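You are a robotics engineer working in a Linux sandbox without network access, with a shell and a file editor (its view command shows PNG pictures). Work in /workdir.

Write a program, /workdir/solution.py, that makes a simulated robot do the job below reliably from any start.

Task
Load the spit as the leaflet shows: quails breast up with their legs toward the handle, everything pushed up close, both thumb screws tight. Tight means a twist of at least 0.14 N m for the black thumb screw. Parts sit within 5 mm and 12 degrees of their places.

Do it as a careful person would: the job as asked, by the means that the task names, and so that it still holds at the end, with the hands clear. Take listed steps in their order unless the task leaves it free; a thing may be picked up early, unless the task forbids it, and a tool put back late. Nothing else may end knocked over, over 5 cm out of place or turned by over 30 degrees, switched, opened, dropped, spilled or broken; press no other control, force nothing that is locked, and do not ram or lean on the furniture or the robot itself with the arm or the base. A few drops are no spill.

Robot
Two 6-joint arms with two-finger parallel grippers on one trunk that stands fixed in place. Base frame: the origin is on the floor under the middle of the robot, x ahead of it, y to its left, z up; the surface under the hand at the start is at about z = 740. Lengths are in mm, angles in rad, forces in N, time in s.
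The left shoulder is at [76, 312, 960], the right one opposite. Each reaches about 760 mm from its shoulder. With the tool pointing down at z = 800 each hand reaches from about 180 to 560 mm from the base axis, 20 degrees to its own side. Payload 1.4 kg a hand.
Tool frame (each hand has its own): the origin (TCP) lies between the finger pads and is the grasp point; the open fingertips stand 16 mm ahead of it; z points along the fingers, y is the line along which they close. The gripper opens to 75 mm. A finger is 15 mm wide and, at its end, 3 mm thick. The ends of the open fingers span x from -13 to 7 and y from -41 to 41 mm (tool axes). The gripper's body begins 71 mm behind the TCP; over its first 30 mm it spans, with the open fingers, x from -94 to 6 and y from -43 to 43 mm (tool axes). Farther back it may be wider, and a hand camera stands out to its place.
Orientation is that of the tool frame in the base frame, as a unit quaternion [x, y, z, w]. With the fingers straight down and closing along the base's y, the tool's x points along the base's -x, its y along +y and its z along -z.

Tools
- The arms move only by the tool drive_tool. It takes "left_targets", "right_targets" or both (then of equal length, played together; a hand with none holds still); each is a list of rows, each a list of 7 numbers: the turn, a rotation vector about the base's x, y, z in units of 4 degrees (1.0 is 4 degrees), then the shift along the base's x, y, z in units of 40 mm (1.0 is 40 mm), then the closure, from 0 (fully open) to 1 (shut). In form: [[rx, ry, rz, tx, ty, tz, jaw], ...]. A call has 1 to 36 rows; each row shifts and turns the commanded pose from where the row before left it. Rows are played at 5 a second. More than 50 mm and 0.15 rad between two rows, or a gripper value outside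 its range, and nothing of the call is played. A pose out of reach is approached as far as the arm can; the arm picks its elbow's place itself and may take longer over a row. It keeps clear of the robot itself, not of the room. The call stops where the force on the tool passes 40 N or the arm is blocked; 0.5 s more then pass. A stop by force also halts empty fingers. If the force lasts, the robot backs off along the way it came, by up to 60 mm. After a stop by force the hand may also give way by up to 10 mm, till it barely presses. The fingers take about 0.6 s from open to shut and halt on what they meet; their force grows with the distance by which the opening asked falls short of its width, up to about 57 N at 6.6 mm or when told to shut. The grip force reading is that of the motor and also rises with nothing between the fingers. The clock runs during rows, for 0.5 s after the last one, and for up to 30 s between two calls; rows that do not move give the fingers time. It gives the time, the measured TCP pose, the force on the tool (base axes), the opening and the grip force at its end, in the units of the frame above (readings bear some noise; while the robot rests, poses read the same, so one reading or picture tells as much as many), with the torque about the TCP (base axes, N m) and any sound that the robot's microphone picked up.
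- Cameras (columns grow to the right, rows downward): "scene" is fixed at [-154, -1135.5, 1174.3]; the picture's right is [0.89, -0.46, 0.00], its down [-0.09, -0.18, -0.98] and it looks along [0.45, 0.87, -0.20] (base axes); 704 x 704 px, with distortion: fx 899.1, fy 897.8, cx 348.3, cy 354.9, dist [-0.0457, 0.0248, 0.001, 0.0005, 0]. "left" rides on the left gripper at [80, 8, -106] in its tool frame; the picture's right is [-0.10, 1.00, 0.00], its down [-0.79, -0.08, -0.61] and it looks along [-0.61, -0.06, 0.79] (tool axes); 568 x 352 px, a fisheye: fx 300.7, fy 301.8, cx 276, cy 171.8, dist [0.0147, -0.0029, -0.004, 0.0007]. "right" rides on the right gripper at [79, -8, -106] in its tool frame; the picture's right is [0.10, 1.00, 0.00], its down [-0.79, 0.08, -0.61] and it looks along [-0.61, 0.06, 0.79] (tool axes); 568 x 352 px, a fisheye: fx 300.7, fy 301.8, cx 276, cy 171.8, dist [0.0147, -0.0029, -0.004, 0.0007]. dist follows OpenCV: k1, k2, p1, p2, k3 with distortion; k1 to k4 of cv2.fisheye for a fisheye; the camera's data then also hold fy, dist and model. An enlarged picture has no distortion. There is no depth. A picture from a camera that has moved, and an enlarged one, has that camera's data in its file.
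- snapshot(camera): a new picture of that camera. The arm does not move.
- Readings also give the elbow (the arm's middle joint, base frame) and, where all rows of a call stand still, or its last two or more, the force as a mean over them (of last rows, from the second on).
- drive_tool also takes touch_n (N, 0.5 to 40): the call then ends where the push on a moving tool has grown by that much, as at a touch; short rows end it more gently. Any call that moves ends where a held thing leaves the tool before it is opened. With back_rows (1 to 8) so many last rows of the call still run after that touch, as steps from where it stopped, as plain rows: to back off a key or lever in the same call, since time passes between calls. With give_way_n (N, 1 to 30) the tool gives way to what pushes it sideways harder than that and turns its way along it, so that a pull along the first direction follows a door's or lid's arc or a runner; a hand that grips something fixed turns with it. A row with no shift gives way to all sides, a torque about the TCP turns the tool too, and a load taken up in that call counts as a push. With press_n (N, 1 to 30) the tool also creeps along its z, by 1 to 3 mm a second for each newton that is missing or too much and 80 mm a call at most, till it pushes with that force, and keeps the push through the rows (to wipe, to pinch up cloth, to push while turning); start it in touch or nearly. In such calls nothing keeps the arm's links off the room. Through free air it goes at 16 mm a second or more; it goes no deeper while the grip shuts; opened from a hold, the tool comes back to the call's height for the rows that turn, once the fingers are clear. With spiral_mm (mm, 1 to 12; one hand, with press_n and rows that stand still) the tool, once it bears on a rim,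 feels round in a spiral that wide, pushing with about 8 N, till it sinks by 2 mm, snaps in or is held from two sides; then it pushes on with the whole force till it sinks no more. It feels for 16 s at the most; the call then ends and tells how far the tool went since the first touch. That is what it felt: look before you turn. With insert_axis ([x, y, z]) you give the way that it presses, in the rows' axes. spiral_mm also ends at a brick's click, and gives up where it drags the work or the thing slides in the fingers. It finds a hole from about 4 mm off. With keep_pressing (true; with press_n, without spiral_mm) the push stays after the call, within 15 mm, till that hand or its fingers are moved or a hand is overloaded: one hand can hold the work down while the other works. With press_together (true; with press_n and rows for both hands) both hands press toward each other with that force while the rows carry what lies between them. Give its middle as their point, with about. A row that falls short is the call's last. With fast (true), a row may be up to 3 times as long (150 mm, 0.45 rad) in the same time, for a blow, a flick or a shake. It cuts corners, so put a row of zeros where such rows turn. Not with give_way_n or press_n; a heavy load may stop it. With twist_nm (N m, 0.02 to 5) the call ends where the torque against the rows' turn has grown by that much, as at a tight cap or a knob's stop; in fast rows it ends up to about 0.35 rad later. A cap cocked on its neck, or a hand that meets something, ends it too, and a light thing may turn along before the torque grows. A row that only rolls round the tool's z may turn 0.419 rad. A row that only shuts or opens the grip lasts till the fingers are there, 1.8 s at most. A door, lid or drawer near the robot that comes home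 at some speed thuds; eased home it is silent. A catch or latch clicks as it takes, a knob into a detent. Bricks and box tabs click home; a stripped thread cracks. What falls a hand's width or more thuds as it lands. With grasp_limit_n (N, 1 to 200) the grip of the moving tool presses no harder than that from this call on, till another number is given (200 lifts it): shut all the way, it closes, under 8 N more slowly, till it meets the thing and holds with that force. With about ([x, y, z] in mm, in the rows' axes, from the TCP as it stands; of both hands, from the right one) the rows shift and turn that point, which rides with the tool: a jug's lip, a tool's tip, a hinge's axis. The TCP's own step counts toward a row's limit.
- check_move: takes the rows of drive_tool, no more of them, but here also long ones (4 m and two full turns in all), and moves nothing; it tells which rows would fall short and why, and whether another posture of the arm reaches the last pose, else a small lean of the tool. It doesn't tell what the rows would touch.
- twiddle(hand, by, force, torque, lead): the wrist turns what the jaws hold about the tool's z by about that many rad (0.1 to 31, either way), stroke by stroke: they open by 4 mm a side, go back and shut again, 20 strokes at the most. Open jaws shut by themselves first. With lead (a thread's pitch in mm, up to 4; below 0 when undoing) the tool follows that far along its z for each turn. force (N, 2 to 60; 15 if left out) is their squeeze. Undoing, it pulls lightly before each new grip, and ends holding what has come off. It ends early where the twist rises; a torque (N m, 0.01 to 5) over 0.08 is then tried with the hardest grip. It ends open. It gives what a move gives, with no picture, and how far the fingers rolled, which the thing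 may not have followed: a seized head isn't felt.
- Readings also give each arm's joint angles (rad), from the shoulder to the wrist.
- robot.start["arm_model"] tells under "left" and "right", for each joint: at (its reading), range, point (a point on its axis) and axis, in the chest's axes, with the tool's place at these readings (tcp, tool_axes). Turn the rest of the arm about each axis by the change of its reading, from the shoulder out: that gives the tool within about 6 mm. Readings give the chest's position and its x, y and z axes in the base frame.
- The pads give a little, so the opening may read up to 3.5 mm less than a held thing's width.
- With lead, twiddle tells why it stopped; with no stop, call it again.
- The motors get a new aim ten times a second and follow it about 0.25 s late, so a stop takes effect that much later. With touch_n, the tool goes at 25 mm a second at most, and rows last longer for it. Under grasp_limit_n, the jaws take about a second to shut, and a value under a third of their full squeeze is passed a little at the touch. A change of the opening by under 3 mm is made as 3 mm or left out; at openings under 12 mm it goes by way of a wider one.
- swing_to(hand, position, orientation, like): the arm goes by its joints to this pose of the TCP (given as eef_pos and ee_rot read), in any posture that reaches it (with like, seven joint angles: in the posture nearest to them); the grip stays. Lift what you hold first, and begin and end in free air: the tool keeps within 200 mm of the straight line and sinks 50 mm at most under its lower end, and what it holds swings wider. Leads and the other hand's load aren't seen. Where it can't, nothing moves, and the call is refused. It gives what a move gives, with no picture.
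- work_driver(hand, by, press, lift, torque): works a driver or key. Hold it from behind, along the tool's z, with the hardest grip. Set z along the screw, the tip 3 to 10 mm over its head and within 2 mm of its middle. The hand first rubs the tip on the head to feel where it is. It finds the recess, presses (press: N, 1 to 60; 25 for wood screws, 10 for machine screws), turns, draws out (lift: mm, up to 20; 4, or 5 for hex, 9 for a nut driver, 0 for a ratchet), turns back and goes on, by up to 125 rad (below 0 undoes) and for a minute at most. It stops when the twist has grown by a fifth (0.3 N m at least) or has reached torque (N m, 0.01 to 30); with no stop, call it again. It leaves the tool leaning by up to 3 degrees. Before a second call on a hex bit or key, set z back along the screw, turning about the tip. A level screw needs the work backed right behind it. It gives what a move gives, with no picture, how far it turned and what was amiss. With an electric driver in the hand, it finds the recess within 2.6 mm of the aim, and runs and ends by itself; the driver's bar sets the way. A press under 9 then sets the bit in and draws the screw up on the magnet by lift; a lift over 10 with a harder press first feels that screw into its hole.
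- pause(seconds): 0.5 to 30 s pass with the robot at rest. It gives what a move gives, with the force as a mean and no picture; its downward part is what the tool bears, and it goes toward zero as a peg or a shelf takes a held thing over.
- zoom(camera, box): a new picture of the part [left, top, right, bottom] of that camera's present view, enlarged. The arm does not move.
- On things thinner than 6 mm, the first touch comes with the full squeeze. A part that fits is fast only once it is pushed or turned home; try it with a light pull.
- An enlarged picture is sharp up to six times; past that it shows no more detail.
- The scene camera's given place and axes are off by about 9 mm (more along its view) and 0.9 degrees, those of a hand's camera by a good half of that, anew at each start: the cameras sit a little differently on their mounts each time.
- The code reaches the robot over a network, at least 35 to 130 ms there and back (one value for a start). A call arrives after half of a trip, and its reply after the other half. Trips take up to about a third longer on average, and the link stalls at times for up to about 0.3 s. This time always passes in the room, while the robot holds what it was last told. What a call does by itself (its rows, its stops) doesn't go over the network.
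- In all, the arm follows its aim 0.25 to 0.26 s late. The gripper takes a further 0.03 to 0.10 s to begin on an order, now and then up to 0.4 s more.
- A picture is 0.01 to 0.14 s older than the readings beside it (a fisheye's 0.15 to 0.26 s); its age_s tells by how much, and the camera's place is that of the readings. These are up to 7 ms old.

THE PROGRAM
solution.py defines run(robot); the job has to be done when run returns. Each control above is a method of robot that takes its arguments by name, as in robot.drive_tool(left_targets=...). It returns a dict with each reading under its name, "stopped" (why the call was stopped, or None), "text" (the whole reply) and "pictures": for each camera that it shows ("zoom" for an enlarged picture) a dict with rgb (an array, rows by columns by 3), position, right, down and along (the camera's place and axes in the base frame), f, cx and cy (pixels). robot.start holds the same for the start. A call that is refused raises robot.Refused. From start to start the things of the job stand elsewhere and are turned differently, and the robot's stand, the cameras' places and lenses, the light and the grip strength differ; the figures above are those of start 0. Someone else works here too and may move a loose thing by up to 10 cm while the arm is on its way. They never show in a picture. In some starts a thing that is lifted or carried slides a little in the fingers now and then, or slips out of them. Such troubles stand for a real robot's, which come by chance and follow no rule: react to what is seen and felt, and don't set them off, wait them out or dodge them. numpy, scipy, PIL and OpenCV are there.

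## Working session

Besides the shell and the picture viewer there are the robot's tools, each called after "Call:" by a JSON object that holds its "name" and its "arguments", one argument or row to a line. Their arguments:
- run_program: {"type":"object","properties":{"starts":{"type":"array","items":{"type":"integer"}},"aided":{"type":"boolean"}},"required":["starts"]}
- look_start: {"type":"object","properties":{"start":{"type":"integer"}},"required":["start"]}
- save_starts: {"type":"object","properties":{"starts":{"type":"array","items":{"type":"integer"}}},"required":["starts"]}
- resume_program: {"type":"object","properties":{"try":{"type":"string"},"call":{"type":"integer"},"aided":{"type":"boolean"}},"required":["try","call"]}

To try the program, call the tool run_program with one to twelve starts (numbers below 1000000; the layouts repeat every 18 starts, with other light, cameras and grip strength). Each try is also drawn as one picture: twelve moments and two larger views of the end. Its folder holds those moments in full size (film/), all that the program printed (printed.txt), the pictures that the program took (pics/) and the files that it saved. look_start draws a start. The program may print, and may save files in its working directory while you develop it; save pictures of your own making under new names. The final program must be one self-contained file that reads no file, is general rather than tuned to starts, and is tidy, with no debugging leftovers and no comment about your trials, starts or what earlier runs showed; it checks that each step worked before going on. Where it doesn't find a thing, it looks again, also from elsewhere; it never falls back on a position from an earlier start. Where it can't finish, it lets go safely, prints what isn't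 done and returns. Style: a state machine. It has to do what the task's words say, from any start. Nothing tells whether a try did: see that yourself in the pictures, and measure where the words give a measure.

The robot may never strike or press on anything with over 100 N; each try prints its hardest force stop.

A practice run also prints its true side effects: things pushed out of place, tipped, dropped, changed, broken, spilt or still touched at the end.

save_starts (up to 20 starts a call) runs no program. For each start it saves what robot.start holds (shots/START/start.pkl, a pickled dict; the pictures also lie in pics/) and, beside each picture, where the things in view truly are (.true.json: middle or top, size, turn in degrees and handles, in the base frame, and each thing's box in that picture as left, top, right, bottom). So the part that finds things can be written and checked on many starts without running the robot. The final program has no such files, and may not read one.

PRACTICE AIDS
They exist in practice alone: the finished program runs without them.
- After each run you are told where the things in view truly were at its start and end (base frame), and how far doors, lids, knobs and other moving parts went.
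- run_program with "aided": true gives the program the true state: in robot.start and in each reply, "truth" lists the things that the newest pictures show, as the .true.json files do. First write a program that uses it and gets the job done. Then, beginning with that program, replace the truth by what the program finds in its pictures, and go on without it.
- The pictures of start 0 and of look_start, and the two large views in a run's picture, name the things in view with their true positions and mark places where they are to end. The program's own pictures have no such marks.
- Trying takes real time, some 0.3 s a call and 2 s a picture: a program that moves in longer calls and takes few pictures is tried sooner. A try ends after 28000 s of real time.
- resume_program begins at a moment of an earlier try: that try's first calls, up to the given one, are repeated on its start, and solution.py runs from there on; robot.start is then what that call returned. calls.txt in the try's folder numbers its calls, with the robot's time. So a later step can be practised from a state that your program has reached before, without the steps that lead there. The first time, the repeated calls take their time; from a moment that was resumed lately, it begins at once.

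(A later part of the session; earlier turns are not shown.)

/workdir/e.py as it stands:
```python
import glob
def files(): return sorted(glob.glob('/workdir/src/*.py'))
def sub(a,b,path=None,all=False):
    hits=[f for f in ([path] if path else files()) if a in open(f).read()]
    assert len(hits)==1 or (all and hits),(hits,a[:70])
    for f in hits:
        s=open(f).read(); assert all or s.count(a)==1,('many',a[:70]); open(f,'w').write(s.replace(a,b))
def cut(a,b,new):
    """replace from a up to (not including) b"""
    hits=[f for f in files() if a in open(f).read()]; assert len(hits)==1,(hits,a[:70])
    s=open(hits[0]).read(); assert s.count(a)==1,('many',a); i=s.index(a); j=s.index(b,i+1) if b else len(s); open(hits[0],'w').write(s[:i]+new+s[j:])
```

```bash
cd /workdir && cat src/a_base.py src/m_job.py
```

```text
"""Loads a quail spit with a two-armed robot, as the leaflet shows."""
import collections
import contextlib
import copy
import functools
import heapq
import itertools

import cv2
import numpy as np
from scipy.linalg import block_diag
from scipy.sparse.csgraph import dijkstra
from scipy.spatial.transform import Rotation

# ---------------------------------------------------------------------------
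# Geometry helpers (mm, rad; poses are 4 x 4 matrices)
# ---------------------------------------------------------------------------
EX, EY, EZ = np.eye(3)
deg = np.radians


def turn(vector):
    return cv2.Rodrigues(np.asarray(vector, float))[0]


def turn_vector(matrix):
    return Rotation.from_matrix(matrix).as_rotvec()


def pose(rotation=None, position=(0, 0, 0)):
    T = np.eye(4)
    if rotation is not None:
        T[:3, :3] = rotation
    T[:3, 3] = position
    return T


def inverse(T):
    return pose(T[:3, :3].T, -T[:3, :3].T @ T[:3, 3])


def apply(T, points):
    return np.asarray(points, float) @ T[:3, :3].T + T[:3, 3]


def shifted(T, shift):
    return pose(T[:3, :3], T[:3, 3] + shift)


def turned(T, vector, about):
    """T turned by a rotation vector about a point, both in the base frame."""
    R = turn(vector)
    return pose(R @ T[:3, :3], about + R @ (T[:3, 3] - about))


def difference(A, B):
    """Rotation vector and shift that lead from pose B to pose A."""
    return np.r_[turn_vector(A[:3, :3] @ B[:3, :3].T), A[:3, 3] - B[:3, 3]]


def between(A, B, share):
    d = difference(B, A) * share
    return pose(turn(d[:3]) @ A[:3, :3], A[:3, 3] + d[3:])


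def unit(v):
    v = np.asarray(v, float)
    return v / np.maximum(np.linalg.norm(v, axis=-1, keepdims=True), 1e-12)


def norm(v):
    return np.linalg.norm(v, axis=-1)


def skew(v):
    return np.cross(np.eye(3), v[..., None, :])


def axes_from(y, z):
    """Rotation with the given z axis and its y axis as near as can be to y."""
    z = unit(z)
    x = unit(np.cross(y, z))
    return np.c_[x, np.cross(z, x), z]


class Trouble(Exception):
    """A step did not work out."""


class Missing(Trouble):
    """A part is not where it was thought to be."""


class Stuck(Exception):
    """There is no point in trying on."""


# ---------------------------------------------------------------------------
# Arm kinematics (side: +1 left, -1 right)
# ---------------------------------------------------------------------------
JOINT_LOW = np.array([-2.583, -1.536, 0.035, -1.536, 0.035, -2.059])
JOINT_HIGH = np.array([3.019, 2.059, 3.054, 1.536, 3.107, 2.059])
UPPER_ARM, FOREARM, ELBOW_BEND, WRIST_LINK = 264.0, 252.24, 0.2402, 74.1
WRIST_TO_TCP = np.array([44.0, 0.0, 166.3])
BORNE = np.array([1.2, 1.0, 0.45, 0.95]) * (np.arange(4) >= np.array([[4], [0], [1], [2], [3], [4]]))  # kg on each joint


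def shoulder(side):
    return np.array([60.0, 300.0 * side, 960.0])


def chain(q, side):
    """Tool pose, and a point on each joint's axis with that axis."""
    out = np.array([np.cos(q[0]), -side * np.sin(q[0]), 0.0])
    across = np.array([-out[1], out[0], 0.0])

    def link(angle):
        return out * np.sin(angle) + EZ * np.cos(angle)

    pitch = q[1] + q[2] + q[3]
    p0 = shoulder(side)
    p1 = p0 + 20 * out
    p2 = p1 + UPPER_ARM * link(q[1])
    p3 = p2 + FOREARM * link(q[1] + q[2] - ELBOW_BEND)
    p4 = p3 + WRIST_LINK * link(pitch)
    swing = link(pitch - np.pi / 2)
    R = np.array([-swing, across, link(pitch)]).T
    R = turn(swing * side * (q[4] - np.pi / 2)) @ R @ turn(-side * q[5] * EZ)
    axes = np.array([-side * EZ, across, across, across, side * swing, -side * R[:, 2]])
    return pose(R, p4 + R @ WRIST_TO_TCP), np.array([p0, p1, p2, p3, p4, p4]), axes


def forward(q, side):
    return chain(q, side)[0]


def jacobian(q, side):
    """Rows: turn (rad) and shift (mm) of the tool for each joint."""
    T, points, axes = chain(q, side)
    return np.r_[axes.T, np.cross(axes, T[:3, 3] - points).T]


def solve_joints(T, side):
    """Joint angles for a tool pose, or None beyond the arm's length."""
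    R = T[:3, :3]
    wrist = T[:3, 3] - R @ WRIST_TO_TCP - shoulder(side)
    heading = np.arctan2(wrist[1], wrist[0])
    out = np.array([np.cos(heading), np.sin(heading), 0.0])
    z = R[:, 2]
    pitch = np.arctan2(z @ out, z[2]) % (2 * np.pi)
    swing = EZ * np.sin(pitch) - out * np.cos(pitch)
    u = wrist @ out - 20 - WRIST_LINK * np.sin(pitch)
    v = wrist[2] - WRIST_LINK * np.cos(pitch)
    c = (u * u + v * v - UPPER_ARM ** 2 - FOREARM ** 2) / (2 * UPPER_ARM * FOREARM)
    if abs(c) > 1:
        return None
    elbow = np.arccos(c)
    lean = np.arctan2(u, v) - np.arctan2(FOREARM * np.sin(elbow), UPPER_ARM + FOREARM * c)
    sideways = np.clip(z[1] * out[0] - z[0] * out[1], -1, 1)
    return np.array([-side * heading, lean, elbow + ELBOW_BEND, pitch - lean - elbow - ELBOW_BEND,
                     np.pi / 2 + side * np.arcsin(sideways),
                     -side * np.arctan2(swing @ R[:, 1], -swing @ R[:, 0])])


def gravity_load(q, side):
    """The torque (N m) that the arm's own weight puts on each joint."""
    T, points, axes = chain(q, side)
    centres = np.r_[(points[1:4] + points[2:5]) / 2, [points[4] + 65 * T[:3, 2]]]
    levers = (centres[:, :2] - points[:, None, :2]) * BORNE[..., None]
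    return (axes[:, 1::-1] * [1, -1] * levers.sum(1)).sum(1) * 9.8e-3


# ---------------------------------------------------------------------------
# The job as a state machine: each state is a method that returns the next state
# ---------------------------------------------------------------------------
class Job(Screwer):
    def __init__(self, robot):
        super().__init__(robot)
        self.views = self.part = self.arm = self.flip = self.seats = None
        self.robot, self.screws, self.counts, self.lean = robot, [], collections.Counter(), 0.0

    @property
    def step(self):
        return LEAFLET_STEPS[len(self.loaded)] if len(self.loaded) < len(LEAFLET_STEPS) else None

    @property
    def fork(self):
        """The end fork that gets the next screw."""
        return [thing for thing in self.loaded if thing.name == "end fork"][len(self.screws)]

    def loose(self, *names):
        return [thing for thing in self.world.named(*names) if thing not in self.loaded + self.screws]

    def finished_world(self):
        world = copy.copy(self.world)
        world.things = world.things + [Thing(step.name, kind_of(step.name).shape, self.slot(step.seat) @ step.flip)
                                       for step in LEAFLET_STEPS[len(self.loaded):]]
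        return world

    def mounts_for(self, name):
        """The grips for the next part of a kind."""
        if name == "screw":
            world = self.finished_world()
            forks = [thing for thing in world.named("end fork") if thing.low[2] > TABLE + 40]
            return self.screw_mounts(world, max(forks, key=lambda fork: fork.place[1] * (-1 if self.screws else 1)))
        return self.rod_mounts(next(step for step in LEAFLET_STEPS[len(self.loaded):] if step.name == name))

    def ways_to_move(self, thing, mounts):
        """Grips for carrying a part, the grips for it afterwards, and a way to drag it if carrying is awkward.

        A handle on a wrong side is rolled onto the next, if need be after it is carried into the open.
        A toppled part that is hard to right where it lies is first taken into the open as it is."""
        outward = -self.rod.T[:3, 1]
        if lies_on_wrong_side(thing, mounts):
            roll = best_drag(self.world, self.arms, thing, rolling_shifts(thing, outward, -10), np.zeros(3))
            if roll and roll.cost < 1.2:
                return [], mounts, roll
            mounts = [mount._replace(grip=mount.grip._replace(T=rolled(np.pi / 4) @ mount.grip.T)) for mount in mounts]
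        takes = best_takes(self.world, self.arms, thing, next_rests(thing))
        if is_toppled(thing) and (not takes or takes[0].cost > 3.5):
            later = takes_in_the_open(self.arms, thing)
            if later and (not takes or takes[0].cost > min(take.cost for take in later) + 1.2):
                rest = settled(thing.name, thing.T)
                plain = best_takes(self.world, self.arms, thing, [pose(rest[:3, :3], (rest[2, 3] - TABLE) * EZ)])
                if plain and (not takes or plain[0].cost < takes[0].cost - 1):
                    takes, mounts = plain, [Mount(arm, take.grip, None) for take in later for arm in self.arms]
        if takes and (takes[0].cost < 4.5 + 1.5 * self.counts[thing, "dragged"] or thing.name in ("quail", "end fork")):
            return takes, mounts, None
        drags = (best_drag(self.world, self.arms, thing, outward_shifts(thing, outward, least), outward)
                 for least in ((30,) if takes else (15, 0)))
        return takes, mounts, next(filter(None, drags), None)

    def transfer(self, thing, mounts):
        """Lays a part where, and how, it can be taken for the spit, or at least drags it nearer; then looks at it."""
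        takes, mounts, drag = self.ways_to_move(thing, mounts)
        if drag:
            before = thing.T
            self.counts[thing, "dragged"] += 1
            self.drag(drag.arm, thing, drag.tool, drag.shift)
            places = [thing.T, before, between(before, thing.T, 0.5)]
        elif takes:
            take, T = plan_transfer(self.world, self.finished_world(), takes, thing, mounts)
            self.lift(take.arm, thing, take.grip)
            self.put_down(take.arm, T @ take.arm.grasp)
            places = [thing.T]
        else:
            return self.make_room(thing)
        for T in places:
            thing.put(T)
            with contextlib.suppress(Missing):
                return self.observe(thing)
        raise Missing("the %s is not where it was put" % thing.name)

    def make_room(self, thing):
        """Moves a neighbour that keeps the hands from a part."""
        for other in sorted(self.loose(*PARTS), key=lambda other: norm(other.place - thing.place))[1:4]:
            self.world.things.remove(other)
            helps = any(self.ways_to_move(thing, None)[::2])
            self.world.things.append(other)
            if helps and any(self.ways_to_move(other, None)[::2]):
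                self.part = other
                self.observe(other)
                self.transfer(other, self.mounts_for(other.name))
                self.part = thing
                return
        raise Trouble("no hand gets at the %s" % thing.name)

    def gets_shut_in(self, thing):
        """Whether the loaded spit would put a part out of reach."""
        if thing.name == "bearing" or thing.gap(Thing("", ROD, shifted(self.rod.T, -60 * EZ)), 110.0) >= 110:
            return False
        later = self.finished_world()
        return best_mount(later, thing, thing.T, self.mounts_for(thing.name))[0] > 3 and \
            not any(take.cost < 2.7 for take in best_takes(later, self.arms, thing, next_rests(thing)))

    def on_spit(self, T):
        """Whether the part at work, at T, is on the rod or, for a screw, in its boss."""
        if self.part.name == "screw":
            return self.step is None and norm(apply(T, (SCREW_REACH - 4) * EX) - apply(self.fork.T, BOSS_TOP * EZ)) < 15
        return self.off_rod(T) < 14 and self.station(T) < self.length - 10 - 12 * (self.part.name != "handle")

    def free_hands(self):
        """Leaves what a hand holds on the rod, or puts it back on the table, and draws the hand back."""
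        for arm in self.arms:
            if not arm.in_step:
                arm.regain_aim()
            if arm.held and (not arm.taken_at or (self.step and self.on_spit(arm.held_pose))):
                self.let_go(arm, 12)
            elif arm.held:
                self.world.bad_poses.append(arm.taken_at[0])
                way_off = max(self.length + 70 - self.station(arm.held_pose), 1) * self.along
                arm.withdraw(way_off if self.off_rod(arm.held_pose) < 20 else 12 * EZ)
                self.use(arm)
                self.put_down(arm, *arm.taken_at, doubt=10)
            elif self.world.arm_gap(arm, arm.q) < 10:
                arm.set_fingers(arm.opening or min(arm.width + 8, FULL_OPENING))
                arm.withdraw(-APPROACH * arm.tool[:3, 2])

    def set_level(self, quail):
        """Sets a loaded quail back on the middle of the rod."""
        self.arm = self.regrip(quail, LEAFLET_STEPS[self.loaded.index(quail)], UNTURNED)
        self.leave_on_rod(self.arm, False)

    def sits_askew(self, thing):
        """Whether a second look confirms that a part does not sit level."""
        if not self.sits_level(thing):
            self.measure_on_rod([thing], 8)
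        return not self.sits_level(thing)

    def count(self, what, limit):
        """Counts how often something is tried at the present step."""
        key = what, len(self.loaded), len(self.screws)
        self.counts[key] += 1
        if self.counts[key] > limit:
            raise Stuck("too many tries to " + what)
        return self.counts[key]

    def enter(self, state):
        """Runs one state and returns the next."""
        try:
            try:
                return getattr(self, state)()
            except (Trouble, self.robot.Refused) as trouble:
                print("Trouble in state %s: %s" % (state, trouble))
                self.count("recover", 12)
                return "recover"
        except Stuck as reason:
            print("Giving up:", reason)
            return "give_up"

    # -- states
    def survey(self):
        self.views = self.look_round()
        return "find_parts"

    def find_parts(self):
        self.take_stock(self.chart_table(self.views), trusting=True)
        self.views = None
        self.level()
        return "gauge"

    def gauge(self):
        self.measure_rod()
        return "search" if self.lacking() else "clear"

    def search(self):
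        """Looks for the lacking parts all over the table and, for the part at work, on the spit."""
        if self.step is None:
            screw = Thing("screw", SCREW, standing(apply(self.fork.T, (TIGHT_HEIGHT + 2) * EZ), 0.0))
            with contextlib.suppress(Missing):
                self.measure_screw(screw, self.fork)
                self.part = screw
                self.world.things.append(screw)
                return "turn_screw"
        self.look_again()
        if self.step and self.flip is not None and self.part.name == self.step.name and self.part.name in self.lacking():
            self.part = Thing(self.part.name, self.part.shape, self.slot(self.length - 25))
            self.seek_on_rod(self.part, self.step, self.flip)
            self.world.things.append(self.part)
            return "inspect"
        if self.lacking():
            raise Missing("not found: " + ", ".join(self.lacking()))
        return "clear"

    def clear(self):
        """Moves a part that the loaded spit would put out of reach, the nearest first."""
        for thing in sorted(self.loose(*PARTS), key=lambda thing: thing.place[0]) if self.step else ():
            if self.counts[thing] < 8 and self.gets_shut_in(thing) and \
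                    (self.counts[thing] < 3 or any(self.ways_to_move(thing, None)[::2])):
                self.part = thing
                self.counts[thing] += 1
                self.observe(thing)
                self.transfer(thing, self.mounts_for(thing.name))
                return "clear"
        return "fetch"

    def fetch(self):
        """Takes the next part with a grip that will do for the spit."""
        if len(self.screws) == 2:
            return "finish"
        name = self.step.name if self.step else "screw"
        mounts = self.mounts_for(name)
        if not mounts:
            raise Trouble("no hand can bring the %s to the spit" % name)
        self.part = part = min(self.loose(name), key=lambda thing: min(best_mount(self.world, thing, thing.T, mounts)[0], 5))
        self.observe(part)
        for patience in (3.5, 4.0, 4.5, 6.0, np.inf, np.inf, np.inf):
            cost, mount = best_mount(self.world, part, part.T, mounts)
            if cost < patience:
                self.arm, self.flip, self.lean = mount.arm, mount.flip, 0.0
                self.lift(self.arm, part, mount.grip)
                self.check_hold(self.arm)
                moved = difference(inverse(self.arm.grasp), inverse(mount.grip.T))
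                if self.step and (norm(moved[:3]) > 0.3 or norm(moved[3:]) > (10 if name == "quail" else 7)):
                    raise Trouble("the %s sits askew in the fingers" % name)
                return "mount" if self.step else "set_screw"
            self.transfer(part, mounts)
        raise Trouble("the %s does not come to lie within reach" % name)

    def mount(self):
        self.thread(self.arm, self.step, self.flip)
        return "advance"

    def advance(self):
        """Takes the held part as far along the rod as this hand can."""
        step, arm = self.step, self.arm
        arrives = seated = self.carry(arm, step, self.flip)
        if arrives and step.entry:
            apart = 1.8 if self.count("get the tines into the quail", 8) % 2 else 3.4
            offsets = self.lean + apart * np.array([0, 1, -1])
            seated = self.spike(arm, step, offsets) if step.name == "quail" else self.stab(arm, step, self.flip, offsets)
            if not seated:
                self.draw_back(arm, step, self.flip)
        self.leave_on_rod(arm, seated)
        if step.name in ("quail", "handle") or arrives != seated:
            return "inspect"
        return "change_hands" if step.entry and not arrives else "push"

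    def change_hands(self):
        self.count("take the part along the rod", 12)
        self.arm = self.regrip(self.part, self.step, self.flip)
        return "advance"

    def back_off(self):
        """Draws back a part whose tines, or the tines before it, have gone wrong."""
        step, (s, aside) = self.step, self.on_rod(self.part.T)[:2, 3]
        self.count("draw the part back", 4)
        self.lean = -1.5 * np.sign(aside) * (step.name == "quail")
        self.arm = self.regrip(self.part, step, self.flip, self.seat(step) + step.entry + 12 - s)
        self.draw_back(self.arm, step, self.flip)
        self.leave_on_rod(self.arm, False)
        return "inspect"

    def push(self):
        self.push_home(self.part, self.step, self.flip, min(2 + 3 * self.count("push the part home", 10), 14))
        return "inspect"

    def inspect(self):
        """Looks where the part sits on the rod and decides what it still needs."""
        step, part, soft = self.step, self.part, self.step.name == "quail"
        before = self.loaded[-1:] if self.station(part.T) < step.seat + 60 and step.name != "handle" else []
        self.measure_on_rod(before + [part])
        if before and self.sits_askew(before[0]):
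            self.count("level the quail", 4)
            self.set_level(before[0])
            return "inspect"
        s, level = self.station(part.T), self.sits_level(part)
        gap = s - self.seat(step)
        tries = self.count("seat the part", 12) if gap < max(step.entry - 4, 8) else 0
        if level and gap < 2.2 + 0.35 * tries and (s < step.seat + 4.5 or soft or tries > 2):
            self.loaded.append(part)
            return "clear" if self.step else "review"
        if step.entry and tries and gap > (4 if soft else 10) and (not level or tries % 3 == 0):
            return "back_off"
        return "change_hands" if soft or (step.entry and gap > 12) else "push"

    def review(self):
        """Before the screws lock the forks: do all the quails still sit level?"""
        self.seats = {thing: max(self.station(thing.T), step.seat * self.length / ROD_LENGTH)
                      for thing, step in zip(self.loaded, LEAFLET_STEPS)}
        for quail in self.loaded[6:1:-2]:
            self.measure_on_rod([quail], 8)
            while self.sits_askew(quail):
                self.count("level the quail", 6)
                self.set_level(quail)
                self.measure_on_rod([quail], 8)
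        return "fetch"

    def set_screw(self):
        if not any(self.insert(self.arm, self.fork, self.flip, slant) for slant in (1.45, 1.0, 1.9)):
            raise Trouble("the screw does not go into the boss")
        self.let_go(self.arm, 14)
        return "turn_screw"

    def turn_screw(self):
        self.measure_screw(self.part, self.fork)
        if not self.turn_knob(self.part, self.fork):
            raise Trouble("the screw does not get tight")
        if self.measure_screw(self.part, self.fork) < LEAD_IN + THREAD_TRAVEL - 1.5:
            raise Trouble("the screw is not all the way in")
        return "close_up"

    def close_up(self):
        """If the turning has drawn the parts apart, pushes them up again; with the screw undone, if its fork has moved."""
        handle, tries = self.loaded[-1], self.count("close up the parts", 20)
        self.measure_on_rod([handle])
        if self.station(handle.T) < self.seats[handle] + 2.5 or tries > 4:
            self.screws.append(self.part)
            return "fetch"
        self.measure_on_rod([self.fork], 8)
        drawn = self.station(self.fork.T) - self.seats[self.fork]
        undo = drawn > 3 and tries < 4
        if undo:
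            self.turn_knob(self.part, self.fork, undo=True)
            for thing in (self.part, self.fork):
                thing.put(shifted(thing.T, -drawn * self.along))
        self.push_home(handle, LEAFLET_STEPS[-1], UNTURNED, 8)
        return "turn_screw" if undo else "close_up"

    def recover(self):
        """After a trouble: frees the hands and finds out what has become of the part at work."""
        if self.rod is None or self.views:
            return "survey"
        self.free_hands()
        part = self.part
        if self.length is None:
            return "gauge"
        if part not in self.loose(*PARTS):
            return "search" if self.lacking() else "review" if part in self.loaded[8:] else "clear"
        with contextlib.suppress(Missing):
            if not self.on_spit(part.T):
                if part.low[2] > TABLE + 15:
                    part.put(settled(part.name, part.T))
                self.observe(part, 3)
                return "clear"
            if self.step:
                self.seek_on_rod(part, self.step, self.flip)
                return "inspect"
            self.measure_screw(part, self.fork)
            return "turn_screw"
        self.world.things.remove(part)
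        self.upset[part.name] = 1
        self.look_near(part.place)
        return "search" if self.lacking() else "clear"

    def give_up(self):
        for attempt in (self.free_hands, self.lower_and_open, self.finish):
            with contextlib.suppress(Trouble, self.robot.Refused):
                attempt()
        left = [step.name for step in LEAFLET_STEPS[len(self.loaded):]] + ["thumb screw"] * (2 - len(self.screws))
        print("Not done:", ", ".join(left) or "drawing the hands back")

    def lower_and_open(self):
        for arm in self.arms:
            if arm.held:
                arm.slide(arm.tool, -EZ, arm.tool[2, 3] - TABLE, 2.0)
                self.let_go(arm, 12)

    def finish(self):
        for arm in self.arms:
            self.world.travel(arm, PARKED)


def run(robot):
    job, state = Job(robot), "survey"
    while state:
        state = job.enter(state)
```

```bash
cd /workdir && cat mock.py; tail -12 m1.txt; cat ed30.py
```

```text
from layouts import *
import lib,traceback
G=lib.__dict__
G['FRICTION']*=0; G['SAG']*=0; G['BACKLASH']*=0; G['GIVE']*=0
start=pickle.load(open('shots/0/start.pkl','rb'))
class R:
    Refused=type('Refused',(Exception,),{})
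    def __init__(s): s.start=start; s.calls=0; s.rows=0; s.pics=0
JOB=[None]; VERB=os.environ.get('V')
def out(*a):
    if VERB: print(*a,flush=True)
def callers(): return [f.name for f in traceback.extract_stack()]
def drive(rows_of,**o):
    for arm,rows in rows_of.items():
        arm.robot.calls+=(len(rows)+35)//36; arm.robot.rows+=len(rows)
        was=arm.motors; arm.motors=arm.aim-arm.strain; arm.stopped=None
        arm.width=max(arm.opening,arm.held.hw if arm.held else 0)
        if arm.opening==0 and not arm.held:
            f=sys._getframe()
            while f:
                if f.f_code.co_name in('take','turn_knob') and 'use' not in callers():
                    arm.width=f.f_locals['option'].width-1
                    if 'thing' in f.f_locals: f.f_locals['thing'].hw=arm.width
                f=f.f_back
        if 'twist_nm' in o:
            arm.turns=getattr(arm,'turns',0)+sum(abs(r[2]) for r in rows)*deg(4)
            if arm.turns>37: arm.stopped='torque grew'; arm.motors=was
G['drive']=drive
def aims(s,path,load=None): return list(path)
Arm.aims_along=aims; Arm.learn_lag=lambda s,b:0; Arm.rest=lambda s:0
def zoom(s,p=None,size=0):
    s.robot.pics+=1; v=View(s.wide_picture,s.tool@s.mount); return v
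Arm.zoom=Arm.snapshot=zoom
G['locate']=lambda name,guesses,*a:(guesses[0],.9)
Loader.rod_error=lambda *a:np.zeros(3)
G['bore_fits']=lambda *a:[[1,0]]; G['is_black']=lambda *a:True
slide=Arm.slide
def slide2(arm,start,d,dist,limit,*a,**k):
    who=sys._getframe(1); j=JOB[0]
    if who.f_code.co_name in('push_home','spike','carry','stab'):
        s=who.f_locals['s'] if who.f_code.co_name=='push_home' else j.station(start@inverse(arm.grasp)); dist=min(dist,s-j.step.seat)
    if who.f_code.co_name=='put_down': dist=7
    if who.f_code.co_name=='drag': dist=6
    if who.f_code.co_name=='insert': dist=3.05+LEAD_IN
    return slide(arm,start,d,dist,limit,*a,**k)
Arm.slide=slide2
def sm(j,arm,fork):
    top=apply(fork.T,BOSS_TOP*EZ); m=top-apply(arm.held_pose,SCREW_REACH*EX)
    if m[2]<-8:
        L=[top-(a.tool@a.mount)[:3,3] for a in (arm,arm.partner)]
        print('   watch',arm.name,top,*['az %.0f el %.0f d %.0f;'%(57.3*np.arctan2(l[1],l[0]),-57.3*np.arcsin(unit(l)[2]),norm(l)) for l in L],'gap %.0f'%min(p.gap(o,200.) for p in hand_at(arm.tool,24) for o in hand_at(arm.partner.tool,75)))
    return m
Screwer.seen_miss=sm
sp=Loader.spike
def sp2(j,arm,step,o):
    print('   spike',arm.name,'look %.2f'%-unit((arm.grasp@arm.mount)[:3,3])[0],'z',arm.grasp[:3,2]*57.3); return sp(j,arm,step,o)
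Loader.spike=sp2
ms=Screwer.measure_screw
def ms2(j,s,f):
    r=ms(j,s,f)
    for a in j.arms: a.turns=0
    return r
Screwer.measure_screw=ms2
route=World.route; STAT=[]
def route2(w,arm,goal,*a):
    t0=time.time(); p=route(w,arm,goal,*a); dt=time.time()-t0
    ends=min(w.arm_gap(arm,arm.q),w.arm_gap(arm,goal)); g=min(w.arm_gap(arm,q) for q in p[::2]+[goal]); STAT.append((dt,len(p)))
    if g<min(ends,6)-2.5 or dt>4 or len(p)>80: print('   route gap %.1f ends %.1f rows %d %.1fs'%(g,ends,len(p),dt),callers()[-6:-2])
    return p
World.route=route2
tr=Job.transfer
def tr2(j,t,m):
    a=t.place[:2].copy(); t0=time.time(); tr(j,t,m); print('   transfer',t.name,a,'->',t.place[:2],sys._getframe(1).f_code.co_name,'%.0fs'%(time.time()-t0),flush=True)
Job.transfer=tr2
dr=Hands.drag
def dr2(j,*a): print('   DRAG'); dr(j,*a)
Hands.drag=dr2
lf=Hands.lift
def lf2(j,arm,t,o):
    c=grip_cost(j.world,arm,t.T,o,(t,))
    if c>2.8: print('   lift cost %.1f'%c,t.name,arm.name,sys._getframe(1).f_code.co_name)
    lf(j,arm,t,o)
Hands.lift=lf2
bs=Screwer.best_swing
def bs2(j,*a):
    r=bs(j,*a); print('   swing',r[0].name,'tilt %.2f'%(2*r[1].cost),'%.2f'%(r[2]-r[3])); return r
Screwer.best_swing=bs2
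def mock(s):
    j0=layout(s); rb=R(); job=JOB[0]=Job(rb); job.world,job.rod,job.length=j0.world,j0.rod,448.
    for a in job.arms: a.in_step=True; a.motors=a.aim=SURVEY_JOINTS[-1].copy(); a.command=forward(a.aim,a.side)
    state='clear'; T0=time.time(); seq=[]; STAT.clear()
    print('== layout',s,job.rod.place,flush=True)
    while state and state not in('recover','give_up'):
        out(state,job.step.name if job.step else 'screw'); seq.append(state)
        try: state=job.enter(state)
        except Exception: traceback.print_exc(limit=-4); break
    print('   end',state,len(job.loaded),len(job.screws),'changes',seq.count('change_hands'),'calls',rb.calls,'rows',rb.rows,'pics',rb.pics,'cpu %.0f'%(time.time()-T0),'routes %d %.0fs'%(len(STAT),sum(x[0] for x in STAT)),flush=True)
    return job
if __name__=='__main__':
    for s in map(int,sys.argv[1:]): mock(s)
   transfer handle [517.9 -45. ] -> [470.6 -76.3] clear 2s
   lift cost 3.3 double fork left transfer
   transfer double fork [534. 233.] -> [ 505. -165.] clear 4s
   transfer bearing [452. 221.] -> [470.  10.] fetch 2s
   spike left look 0.56 z [  0.   36.9 -43.8]
   spike left look 0.56 z [ -0.   36.9 -43.8]
   transfer double fork [463. 439.] -> [470.  10.] fetch 3s
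   spike left look 0.56 z [ -0.   36.9 -43.8]
   transfer end fork [479. 115.] -> [470.  10.] fetch 2s
   transfer handle [470.6 -76.3] -> [470. -95.] fetch 1s
Trouble in state inspect: the handle is not seen on the rod
   end recover 8 0 changes 5 calls 464 rows 3602 pics 103 cpu 65 routes 120 3s
from e import *
sub('''    def fit_on_rod(self, name, T, views, reach):
        """The pose of a part on the rod, up to reach mm along it from T, and the share of its edges that were found."""
''','''    def fit_handle(self, s, views, reach):
        """The handle hides the rod, by which views are set right; so it is fitted to each view by itself."""
        nearest = self.seat(LEAFLET_STEPS[-1]) - 5
        guesses = [self.slot(station) for station in np.arange(max(s - reach, nearest), max(s, nearest) + reach, 4)]
        fits = [search(HANDLE, guesses, grid([2, 5, 0], 1.0) @ [self.along, self.across_sight(view.eye), EZ], [view],
                       (0.05, 0.02, 0.05, 3, 2, 2), len(guesses), view_slack=0.05) for view in views]
        stations = [self.station(T) for T, _ in fits]
        return self.slot(max(np.mean(stations), max(stations) - 2.5)), min(found for _, found in fits) - 0.1

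    def fit_on_rod(self, name, T, views, reach):
        """The pose of a part on the rod, up to reach mm along it from T, and the share of its edges that were found."""
        if name == "handle":
            return self.fit_handle(self.station(T), views, reach)
''')
sub('''            free = thing.low[2] > TABLE - 11 and self.world.gap([thing], self.world.named("holder"), 1.0) > -8
''','''            free = thing.low[2] > TABLE - 11 and self.world.gap([thing], self.world.named("holder"), 1.0) > -8
''')
sub('''        return found > kind_of(thing.name).sure
    body''','''        return found > max(kind_of(thing.name).sure, 0.42 * (thing.name == "handle"))
    body''')
```

```bash
cd /workdir && cat src/k_rod.py
```

```text
# ---------------------------------------------------------------------------
# Working along the rod (s: mm from the collar)
# ---------------------------------------------------------------------------
Step = collections.namedtuple("Step", "name seat flip entry")
Step.__doc__ = """entry: how far before its seat a part meets the tines or the quail before it."""
LEAFLET_STEPS = [Step("bearing", 12, UNTURNED, 0), Step("end fork", 35, UNTURNED, 0), Step("quail", 93, UNTURNED, 35),
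                 Step("double fork", 147, UNTURNED, 20), Step("quail", 201, UNTURNED, 35),
                 Step("double fork", 255, UNTURNED, 20), Step("quail", 309, UNTURNED, 35),
                 Step("end fork", 367, HALF_TURN, 20), Step("handle", 430, UNTURNED, 0)]
QUAIL_REAR_WALLS, QUAIL_SAG, QUAIL_MIDDLE = 29.0, 1.5, 4.5 * EZ
TIPPED, WEDGED = 0.2, 0.49  # Off the rod's middle a quail rolls until its slot wedges on the rod.


def poor_view(arm, tool):
    """How badly a hand at a pose in a quail's frame sees how the quail lies across the rod."""
    look = -unit((tool @ arm.mount)[:3, 3])[0]
    return 4 * max(look - 0.63, 0) + 2 * max(-look - 0.25, 0) + 4 * max(abs(np.arctan2(tool[1, 2], -tool[2, 2])) - 0.87, 0)


def unsteady(tool):
    """How readily a quail pivots in a hand at a pose in its frame: least if the hand leans only to the side."""
    return 4 * abs(tool[0, 2]) + 0.3 * (abs(tool[1, 2]) < 0.1)


class Loader(Finder):
    """Threading parts onto the rod and pushing them home."""

    def __init__(self, robot):
        super().__init__(robot)
        self.loaded = []

    @property
    def along(self):
        return self.rod.T[:3, 0]

    def slot(self, s, aside=0.0, height=0.0):
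        return self.rod.T @ pose(None, (s, aside, height))

    def on_rod(self, T):
        return inverse(self.rod.T) @ T

    def station(self, T):
        return self.on_rod(T)[0, 3]

    def roll(self, T):
        return np.arcsin(self.on_rod(T)[2, 1])

    def across_sight(self, eye):
        return unit(np.cross(eye - self.rod.place, self.along))

    def rod_error(self, view, s, covers):
        """How far across the line of sight a view shows the rod from its known place."""
        stations = np.arange(max(s - 130, 2), min(s + 130, self.length - POINT_LENGTH), 1.5)
        across, shifts = self.across_sight(view.eye), np.arange(-22, 23) * 0.25
        eye, scores, lines = apply(inverse(self.rod.T), view.eye), -0.004 * shifts ** 2 - 9 * (np.abs(shifts) > 4), 0
        for corner in square(0, 4, 4):
            points = apply(self.rod.T, stations[:, None] * EX + corner)
            keep = view.shows(view.project(points), 4) & ((eye * corner).max() > 20)
            for thing in covers:
                keep[keep] = ~thing.hides(points[keep], view.eye, 1.5)
            if keep.sum() >= 7:
                pixels = view.project(points[keep, None] + shifts[:, None] * across)
                normals = unit(view.project(points[keep] + self.along) - view.project(points[keep]))[:, ::-1] * [1, -1]
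                slopes = sample(view.slopes(max(0.9, 0.3 * view.scale(points[keep].mean(0)))), pixels)
                strength = norm(np.einsum("nskc,nk->nsc", slopes.reshape(*pixels.shape, 3), normals))
                crest = strength / np.maximum(cv2.dilate(strength, np.ones((1, 7), np.uint8)), 1e-6)
                scores += (crest ** 2 * strength ** 2 / (strength ** 2 + FAINT_EDGE ** 2)).mean(0)
                lines += 1
        return across * shifts[scores.argmax()] * (lines > 1 and scores.max() > 0.45 * lines)

    def fit_handle(self, s, views, reach):
        """The handle hides the rod, by which views are set right; so it is fitted to each view by itself."""
        nearest = self.seat(LEAFLET_STEPS[-1]) - 5
        guesses = [self.slot(station) for station in np.arange(max(s - reach, nearest), max(s, nearest) + reach, 4)]
        fits = [search(HANDLE, guesses, grid([2, 5, 0], 1.0) @ [self.along, self.across_sight(view.eye), EZ], [view],
                       (0.05, 0.02, 0.05, 3, 2, 2), len(guesses), view_slack=0.05) for view in views]
        stations = [self.station(T) for T, _ in fits]
        return self.slot(max(np.mean(stations), max(stations) - 2.5)), min(found for _, found in fits) - 0.1

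    def fit_on_rod(self, name, T, views, reach):
        """The pose of a part on the rod, up to reach mm along it from T, and the share of its edges that were found."""
        if name == "handle":
            return self.fit_handle(self.station(T), views, reach)
        seen, axes, yaws = self.on_rod(T), self.rod.T[:3, :3].T, [pose(turn(yaw * EZ)) for yaw in (0, -0.07, 0.07)]
        if name != "quail":
            flip = max((a @ b for a in (UNTURNED, HALF_TURN) for b in QUARTER_ROLLS), key=lambda T: np.trace(T.T @ seen))
            return locate(name, [self.slot(seen[0, 3]) @ yaw @ flip for yaw in yaws], grid([reach, 0, 0], 1.0) @ axes, views,
                          (0.1, 0.02, 0.07, 4, 0.5, 0.5))
        near, far, fits = self.roll(T) + np.array([0, -0.2, 0.2]), np.array([0, -WEDGED, WEDGED]), []
        for rolls in (near, far) if len(views) == 1 else (np.r_[near, far],):
            if not any(found > 0.46 for _, found in fits):
                guesses = [self.slot(seen[0, 3], -10 * roll, -QUAIL_SAG) @ yaw @ rolled(roll) for roll in rolls for yaw in yaws]
                fits.append(locate(name, guesses, grid([reach, 9, 3], 1.4) @ axes, views, (0.15, 0.025, 0.1, 5, 5, 4.5)))
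        return max(fits, key=lambda fit: fit[1] + 0.05 * (fit is fits[0]))

    def against_rod(self, arm, T, view):
        """The held part's pose T, corrected by how far the view shows the rod from its known place."""
        return shifted(T, -self.rod_error(view, self.station(T), self.loaded + [Thing("", arm.held.shape, T)]))

    def sight(self, arm):
        """Measures where the held quail is on the rod, and takes that into the grasp if it is seen well."""
        view = self.view_of_hold(arm)
        T, found = self.fit_on_rod("quail", arm.held_pose, [view], 22)
        if found > 0.42:
            T, inward = self.against_rod(arm, T, view), np.cross(self.along, self.across_sight(view.eye))
            T = turned(T, (np.clip(self.roll(T), -WEDGED, WEDGED) - self.roll(T)) * self.along, apply(T, QUAIL_MIDDLE))
            T = shifted(T, inward * (inward @ difference(arm.held_pose, T)[3:]))  # One view tells little of depth,
            sag, slant = 0.8 * QUAIL_SAG * (abs(self.roll(T)) < TIPPED), inward @ T[:3, 2]  # but the rod is in the slot.
            miss = apply(inverse(T), self.slot(self.station(T))[:3, 3])[2] - sag
            arm.grasp = inverse(shifted(T, inward * miss * slant / max(slant ** 2, 0.4))) @ arm.tool

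    def seat(self, step):
        """Where the next part comes to a stop, going by the part before it or, for the handle, by the rod's point."""
        if step.name == "handle":
            return step.seat + self.length - ROD_LENGTH
        return step.seat + (self.station(self.loaded[-1].T) - LEAFLET_STEPS[len(self.loaded) - 1].seat if self.loaded else 0)

    def anchor(self, arm):
        """Takes into the grasp that the rod runs through the middle of the held part."""
        T = arm.held_pose
        arm.grasp = inverse(pose(T[:3, :3], self.slot(self.station(T))[:3, 3])) @ arm.tool

    def stops(self, step):
        """Where a part waits before the point, and where it is safely on the rod."""
        lead = -apply(step.flip, kind_of(step.name).shape.corners)[:, 0].min()
        return self.length + lead + 22, max(self.length - 32, step.seat)

    def can_pass(self, arm, tool, width, name, margin=0.09):
        """Whether a hand at work on the rod reaches a pose, can draw back from it, and clears what lies on the table."""
        ignored = [thing for thing in self.world.things if thing.low[2] > TABLE + 40 or thing is arm.held or
                   (name == "handle" and thing.name in PARTS)]
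        return all(arm.reach(backed(tool, back), margin) is not None for back in (0, 25)) and \
            self.world.gap(hand_at(tool, width + 8), ignored, 5.0) > 2.5

    def rod_mounts(self, step):
        kind, mounts = kind_of(step.name), []
        waiting, safe = self.stops(step)
        for arm, option in itertools.product(self.arms, kind.mounts):
            if all(self.can_pass(arm, self.slot(s) @ option.T, option.width, step.name, 0.1)
                   for s in np.linspace(waiting, safe - 8, 4)):
                cost = option.cost + unsteady(option.T) * (step.name == "quail")
                mounts += [Mount(arm, option._replace(T=inverse(flip) @ option.T, cost=cost), flip)
                           for flip in (step.flip @ alike for alike in kind.alike)]
        return mounts

    def off_rod(self, T):
        return norm(self.on_rod(T)[1:3, 3])

    def work_in(self, arm, step, flip, s):
        """With the rod's point in the held part: rolls it, a little more each time, until the square section goes in."""
        rolls = (0, 0.14, -0.14, 0.3, -0.3, 0.55, 0.78, -0.78, -0.55)
        for roll in rolls[:{"quail": 1, "bearing": None}.get(step.name, 5)]:
            grasp = inverse(flip) @ rolled(roll) @ flip @ arm.grasp
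            start = self.slot(s, *self.on_rod(arm.held_pose)[1:3, 3] * 0.7) @ flip @ grasp
            if self.can_pass(arm, start, arm.width, step.name, 0.04):
                arm.glide(start, 8)
                if arm.slide(start, -self.along, 17, 9, 9) > 13:
                    arm.grasp = grasp
                    return True
        return False

    def thread(self, arm, step, flip):
        """Brings the held part over the rod's point."""
        waiting, safe = self.stops(step)
        mouth = self.length + kind_of(step.name).half
        self.go(arm, self.slot(waiting) @ flip @ arm.grasp)
        for lift in (0, -2, 2):
            arm.glide_toward(self.slot(mouth + 9) @ flip @ arm.grasp, 12)
            view = self.check_hold(arm)
            arm.grasp = inverse(self.against_rod(arm, arm.held_pose, view)) @ arm.tool
            start = self.slot(mouth + 5, 0, lift) @ flip @ arm.grasp
            arm.glide_toward(start, 5)
            arm.settle(start, 1.3, 4, [self.along])
            got = arm.slide(start, -self.along, 32, 4, 11)
            if got > 14 and self.off_rod(arm.held_pose) < 7 and (got > 28 or self.work_in(arm, step, flip, mouth - 12)):
                arm.slide(self.slot(mouth - 27) @ flip @ arm.grasp, -self.along, mouth - 27 - safe, 9, 25)
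                if self.station(arm.held_pose) < safe + 8 and self.off_rod(arm.held_pose) < 8:
                    return
            arm.slide(arm.tool, self.along, waiting - 10 - self.station(arm.held_pose), 6, 25)
            arm.glide_toward(self.slot(waiting - 10) @ flip @ arm.grasp)
        if step.name in ("bearing", "handle"):  # Its square bore may lie the other way.
            arm.grasp = rolled(np.pi / 4) @ arm.grasp
        raise Trouble("the %s does not go onto the rod" % step.name)

    def farthest(self, arm, option, width, name, s, goal):
        """How far toward the goal an arm can take a grip, given in the rod's frame."""
        while s > goal and self.can_pass(arm, self.slot(max(s - 4, goal)) @ option, width, name):
            s -= 4
        return max(s, goal)

    def least_roll(self, arm, s, roll, grasp, width):
        """The roll to which a hand can bring a quail on the rod back toward level."""
        return next((share * roll for share in (0, 0.25, 0.5, 0.7)
                     if self.can_pass(arm, self.slot(s) @ rolled(share * roll) @ grasp, width, "quail", 0.06)), roll)

    def best_reach(self, thing, options, s, goal, back=0.0, roll=0.0):
        """The arm and the grip that get a part farthest toward the goal, and how far that is.

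        The grip must also do for drawing the part back by so many mm, and for undoing a roll."""
        skip, ranked = [self.rod, thing] + self.loaded, []
        for arm, option in itertools.product(self.arms, options):
            cost, grasp = grip_cost(self.world, arm, self.slot(s), option, skip), rolled(-roll) @ option.T
            left = self.least_roll(arm, s, roll, grasp, option.width) if roll and np.isfinite(cost) else 0.0
            tool = rolled(left) @ grasp
            if np.isfinite(cost) and abs(left) <= 0.8 * abs(roll) and \
                    (not back or self.can_pass(arm, self.slot(s + back) @ tool, option.width, thing.name)):
                end = self.farthest(arm, tool, option.width, thing.name, s, goal)
                if self.world.gap(hand_at(self.slot(end) @ tool, option.width + 8), skip, 3.0) > 2 and \
                        (roll or end <= max(s - 8, goal)):
                    cost += 0.04 * (end - goal) + (end > goal) + poor_view(arm, tool) * (thing.name == "quail")
                    ranked.append((cost + 6 * abs(left), len(ranked), arm, option, end))
        if not ranked:
            raise Trouble("no hand reaches the %s on the rod" % thing.name)
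        return min(ranked)[2:]

    def regrip(self, thing, step, flip, back=0.0):
        """Takes hold of a part that is on the rod; returns the arm."""
        s, options = self.station(thing.T), kind_of(step.name).mounts
        if step.name != "quail":
            arm, option, _ = self.best_reach(thing, options, s, min(s, step.seat - 6), back)
            thing.put(self.slot(s) @ flip)
            self.take(arm, thing, option._replace(T=inverse(flip) @ option.T, spare=18 if s > step.seat + 22 else 9), look=False)
            arm.grasp = inverse(flip) @ option.T
            return arm
        roll = self.roll(thing.T) * (abs(self.roll(thing.T)) > TIPPED)
        options = options + [option._replace(T=rolled(roll) @ option.T) for option in options if roll]
        arm, option, _ = self.best_reach(thing, options, s, min(s, step.seat - 6), back, roll)
        tool = shifted(self.slot(0) @ option.T, apply(thing.T, QUAIL_MIDDLE) - apply(self.rod.T, QUAIL_MIDDLE))
        self.take(arm, thing, option._replace(T=inverse(thing.T) @ tool, spare=18))
        self.sight(arm)
        self.roll_back(arm)
        return arm

    def roll_back(self, arm):
        """Rolls a held quail that has tipped back toward level, as far as the hand can, and onto the rod's middle."""
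        s, roll = self.station(arm.held_pose), self.roll(arm.held_pose)
        if abs(roll) > 0.5 * TIPPED:
            arm.glide_toward(self.slot(s) @ rolled(self.least_roll(arm, s, roll, arm.grasp, arm.width)) @ arm.grasp, 10)
            self.sight(arm)

    def carry(self, arm, step, flip):
        """Takes the held part along the rod; tells whether this hand can go on to its seat."""
        soft, s = step.name == "quail", self.station(arm.held_pose)
        if soft:
            flip = rolled(self.least_roll(arm, s, self.roll(arm.held_pose), arm.grasp, arm.width))
        else:
            self.anchor(arm)
        end = self.farthest(arm, flip @ arm.grasp, arm.width, step.name, s, step.seat - 6)
        stop = max(end, self.seat(step) + (step.entry + 8 if step.entry else -6 if step.name == "handle" else 16))
        if s > stop + 3:
            arm.slide(self.slot(s, 0, -QUAIL_SAG * soft) @ flip @ arm.grasp, -self.along, s - stop, 6, free=s - step.seat)
        if soft:
            self.roll_back(arm)
            end = self.farthest(arm, arm.grasp, arm.width, step.name, stop, step.seat - 6)
            if abs(self.roll(arm.held_pose)) > TIPPED or (s > stop + 30 and poor_view(arm, arm.grasp) > 0.4):
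                return False
        return end <= step.seat + (-2 if soft else 6) and self.station(arm.held_pose) < stop + 10

    def draw_back(self, arm, step, flip):
        """Draws the held part clear of the part before it."""
        if step.name != "quail":
            self.anchor(arm)
        arm.slide(arm.tool, self.along, self.seat(step) + step.entry + 12 - self.station(arm.held_pose), 5, 12)

    def tines_aside(self, distance):
        """How far to the side the last part loaded points, at a distance behind its middle."""
        T = self.on_rod(self.loaded[-1].T)
        return T[1, 3] * (self.loaded[-1].name == "quail") + distance * T[1, 0] / T[0, 0]

    def spike(self, arm, step, offsets):
        """Pushes the held quail onto the tines and up to its seat, feeling for them at some offsets to the side."""
        first = self.seat(step) + step.entry + 6
        if self.station(arm.held_pose) > first - 16:
            for offset in offsets:
                aim = self.slot(first, self.tines_aside(44) + offset, -QUAIL_SAG)
                arm.glide(aim @ arm.grasp, 6)
                self.sight(arm)
                arm.settle(aim @ arm.grasp, 0.9, 4, [self.along, EZ])
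                if arm.slide(aim @ arm.grasp, -self.along, 22, 3, 11) > 18:
                    arm.grasp = pose(None, 0.5 * offset * EY) @ arm.grasp
                    break
            else:
                return False
        s = self.station(arm.held_pose)
        arm.slide(self.slot(s, 0, -QUAIL_SAG) @ arm.grasp, -self.along, s - step.seat + 8, 4, 12)
        return True

    def stab(self, arm, step, flip, offsets):
        """Pushes the held fork's tines into the quail before it, as far as the finger between them allows."""
        first = self.seat(step) + step.entry + 6
        for offset in offsets:
            pointing = pose(turn(-np.clip((self.tines_aside(QUAIL_REAR_WALLS) + offset) / 42, -0.12, 0.12) * EZ - 0.015 * EY))
            aim = self.slot(first) @ pointing @ flip
            self.anchor(arm)
            arm.glide(aim @ arm.grasp, 6)
            self.anchor(arm)
            arm.settle(aim @ arm.grasp, 0.9, 4, self.rod.T[:3, :3].T)
            self.anchor(arm)
            if arm.slide(aim @ arm.grasp, -self.along, step.entry - 1, 3, 10) > step.entry - 6:
                return True
        return False

    def leave_on_rod(self, arm, seated):
        """Lets go of a part on the rod. A quail tips unless it is first set down on the rod's middle."""
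        soft = arm.held.name == "quail"
        if soft:
            arm.glide_toward(shifted(arm.tool, -2.5 * EZ), 3, load=np.r_[np.zeros(5), -1.0])
            if not seated:
                self.sight(arm)
            s, _, height = self.on_rod(arm.held_pose)[:3, 3]
            roll = self.least_roll(arm, s, self.roll(arm.held_pose), arm.grasp, arm.width)
            goal = self.slot(s, -0.8 * arm.tool[:3, 2] @ self.rod.T[:3, 1], height) @ rolled(roll) @ arm.grasp
            if norm(difference(goal, arm.tool)[3:]) > 1.8:
                arm.glide_toward(shifted(goal, 2 * EZ), 4)
            arm.settle(goal, 1.2, 3, [self.along])
        self.let_go(arm, 22 if soft else 6 if seated else 10)

    def push_home(self, thing, step, flip, force):
        """Pushes a part along the rod with the tips of the shut fingers until it stops."""
        for _ in range(3):
            s = self.station(thing.T) + 8
            arm, option, end = self.best_reach(thing, fingertips(step.name), s, step.seat - 9)
            start = self.slot(s) @ option.T
            self.use(arm, 0)
            self.go(arm, backed(start, 25))
            arm.glide(start, 8)
            arm.settle(start, 1.5, 3, [self.along])
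            got = arm.slide(start, -self.along, s - end, force, 12, free=s - step.seat - 3)
            thing.put(self.slot(s - got) @ flip)
            arm.withdraw(7 * self.along - 4 * arm.tool[:3, 2])
            arm.withdraw(-25 * arm.tool[:3, 2])
            if got < s - end - 3 or end < step.seat - 4:
                return

    def measure_on_rod(self, things, reach=22):
        """Looks at neighbouring parts on the rod; the last of them may be reach mm from where it is thought to be."""
        ends = [self.station(things[0].T) - kind_of(things[0].name).half,
                self.station(things[-1].T) + kind_of(things[-1].name).half]
        middle, size = self.slot(np.mean(ends))[:3, 3], ends[1] - ends[0] + 45 + 2 * reach
        covers = list(dict.fromkeys(self.loaded + things))
        views = self.close_views(middle, size, 2, covers + [self.rod], wishes=[unit(self.rod.T[:3, 1] - 1.1 * EZ), -EZ])
        for view in views:
            view.T = shifted(view.T, -self.rod_error(view, np.mean(ends), covers))
        for thing in things[::-1]:
            self.world.screen(views, thing.place, view_size(thing) / 2, [thing] + [self.rod] * (thing.name == "quail"))
            T, found = self.fit_on_rod(thing.name, thing.T, views, reach if thing is things[-1] else 14)
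            if found > kind_of(thing.name).sure + 0.05 * (thing.name == "quail"):
                thing.put(T)
            elif len(things) == 1:
                raise Missing("the %s is not seen on the rod" % thing.name)
            elif thing is things[-1]:
                self.measure_on_rod([thing], reach)

    def seek_on_rod(self, thing, step, flip):
        """Looks for a part along the free length of the rod, first where it is thought to be."""
        thought, s = thing.T, self.station(thing.T)
        others = [other for other in np.arange(step.seat + 25, self.length + 25, 65) if abs(other - s) > 12]
        for station in [s] + sorted(others, key=lambda other: abs(other - s)):
            thing.put(self.slot(station) @ flip)
            with contextlib.suppress(Missing):
                return self.measure_on_rod([thing], 36)
        thing.put(thought)
        raise Missing("the %s is not on the rod" % thing.name)

    def sits_level(self, thing):
        T = self.on_rod(thing.T)
        return thing.name != "quail" or (abs(self.roll(thing.T)) < TIPPED and abs(T[1, 3]) < 3.8 and abs(T[1, 0]) < 0.14)
```

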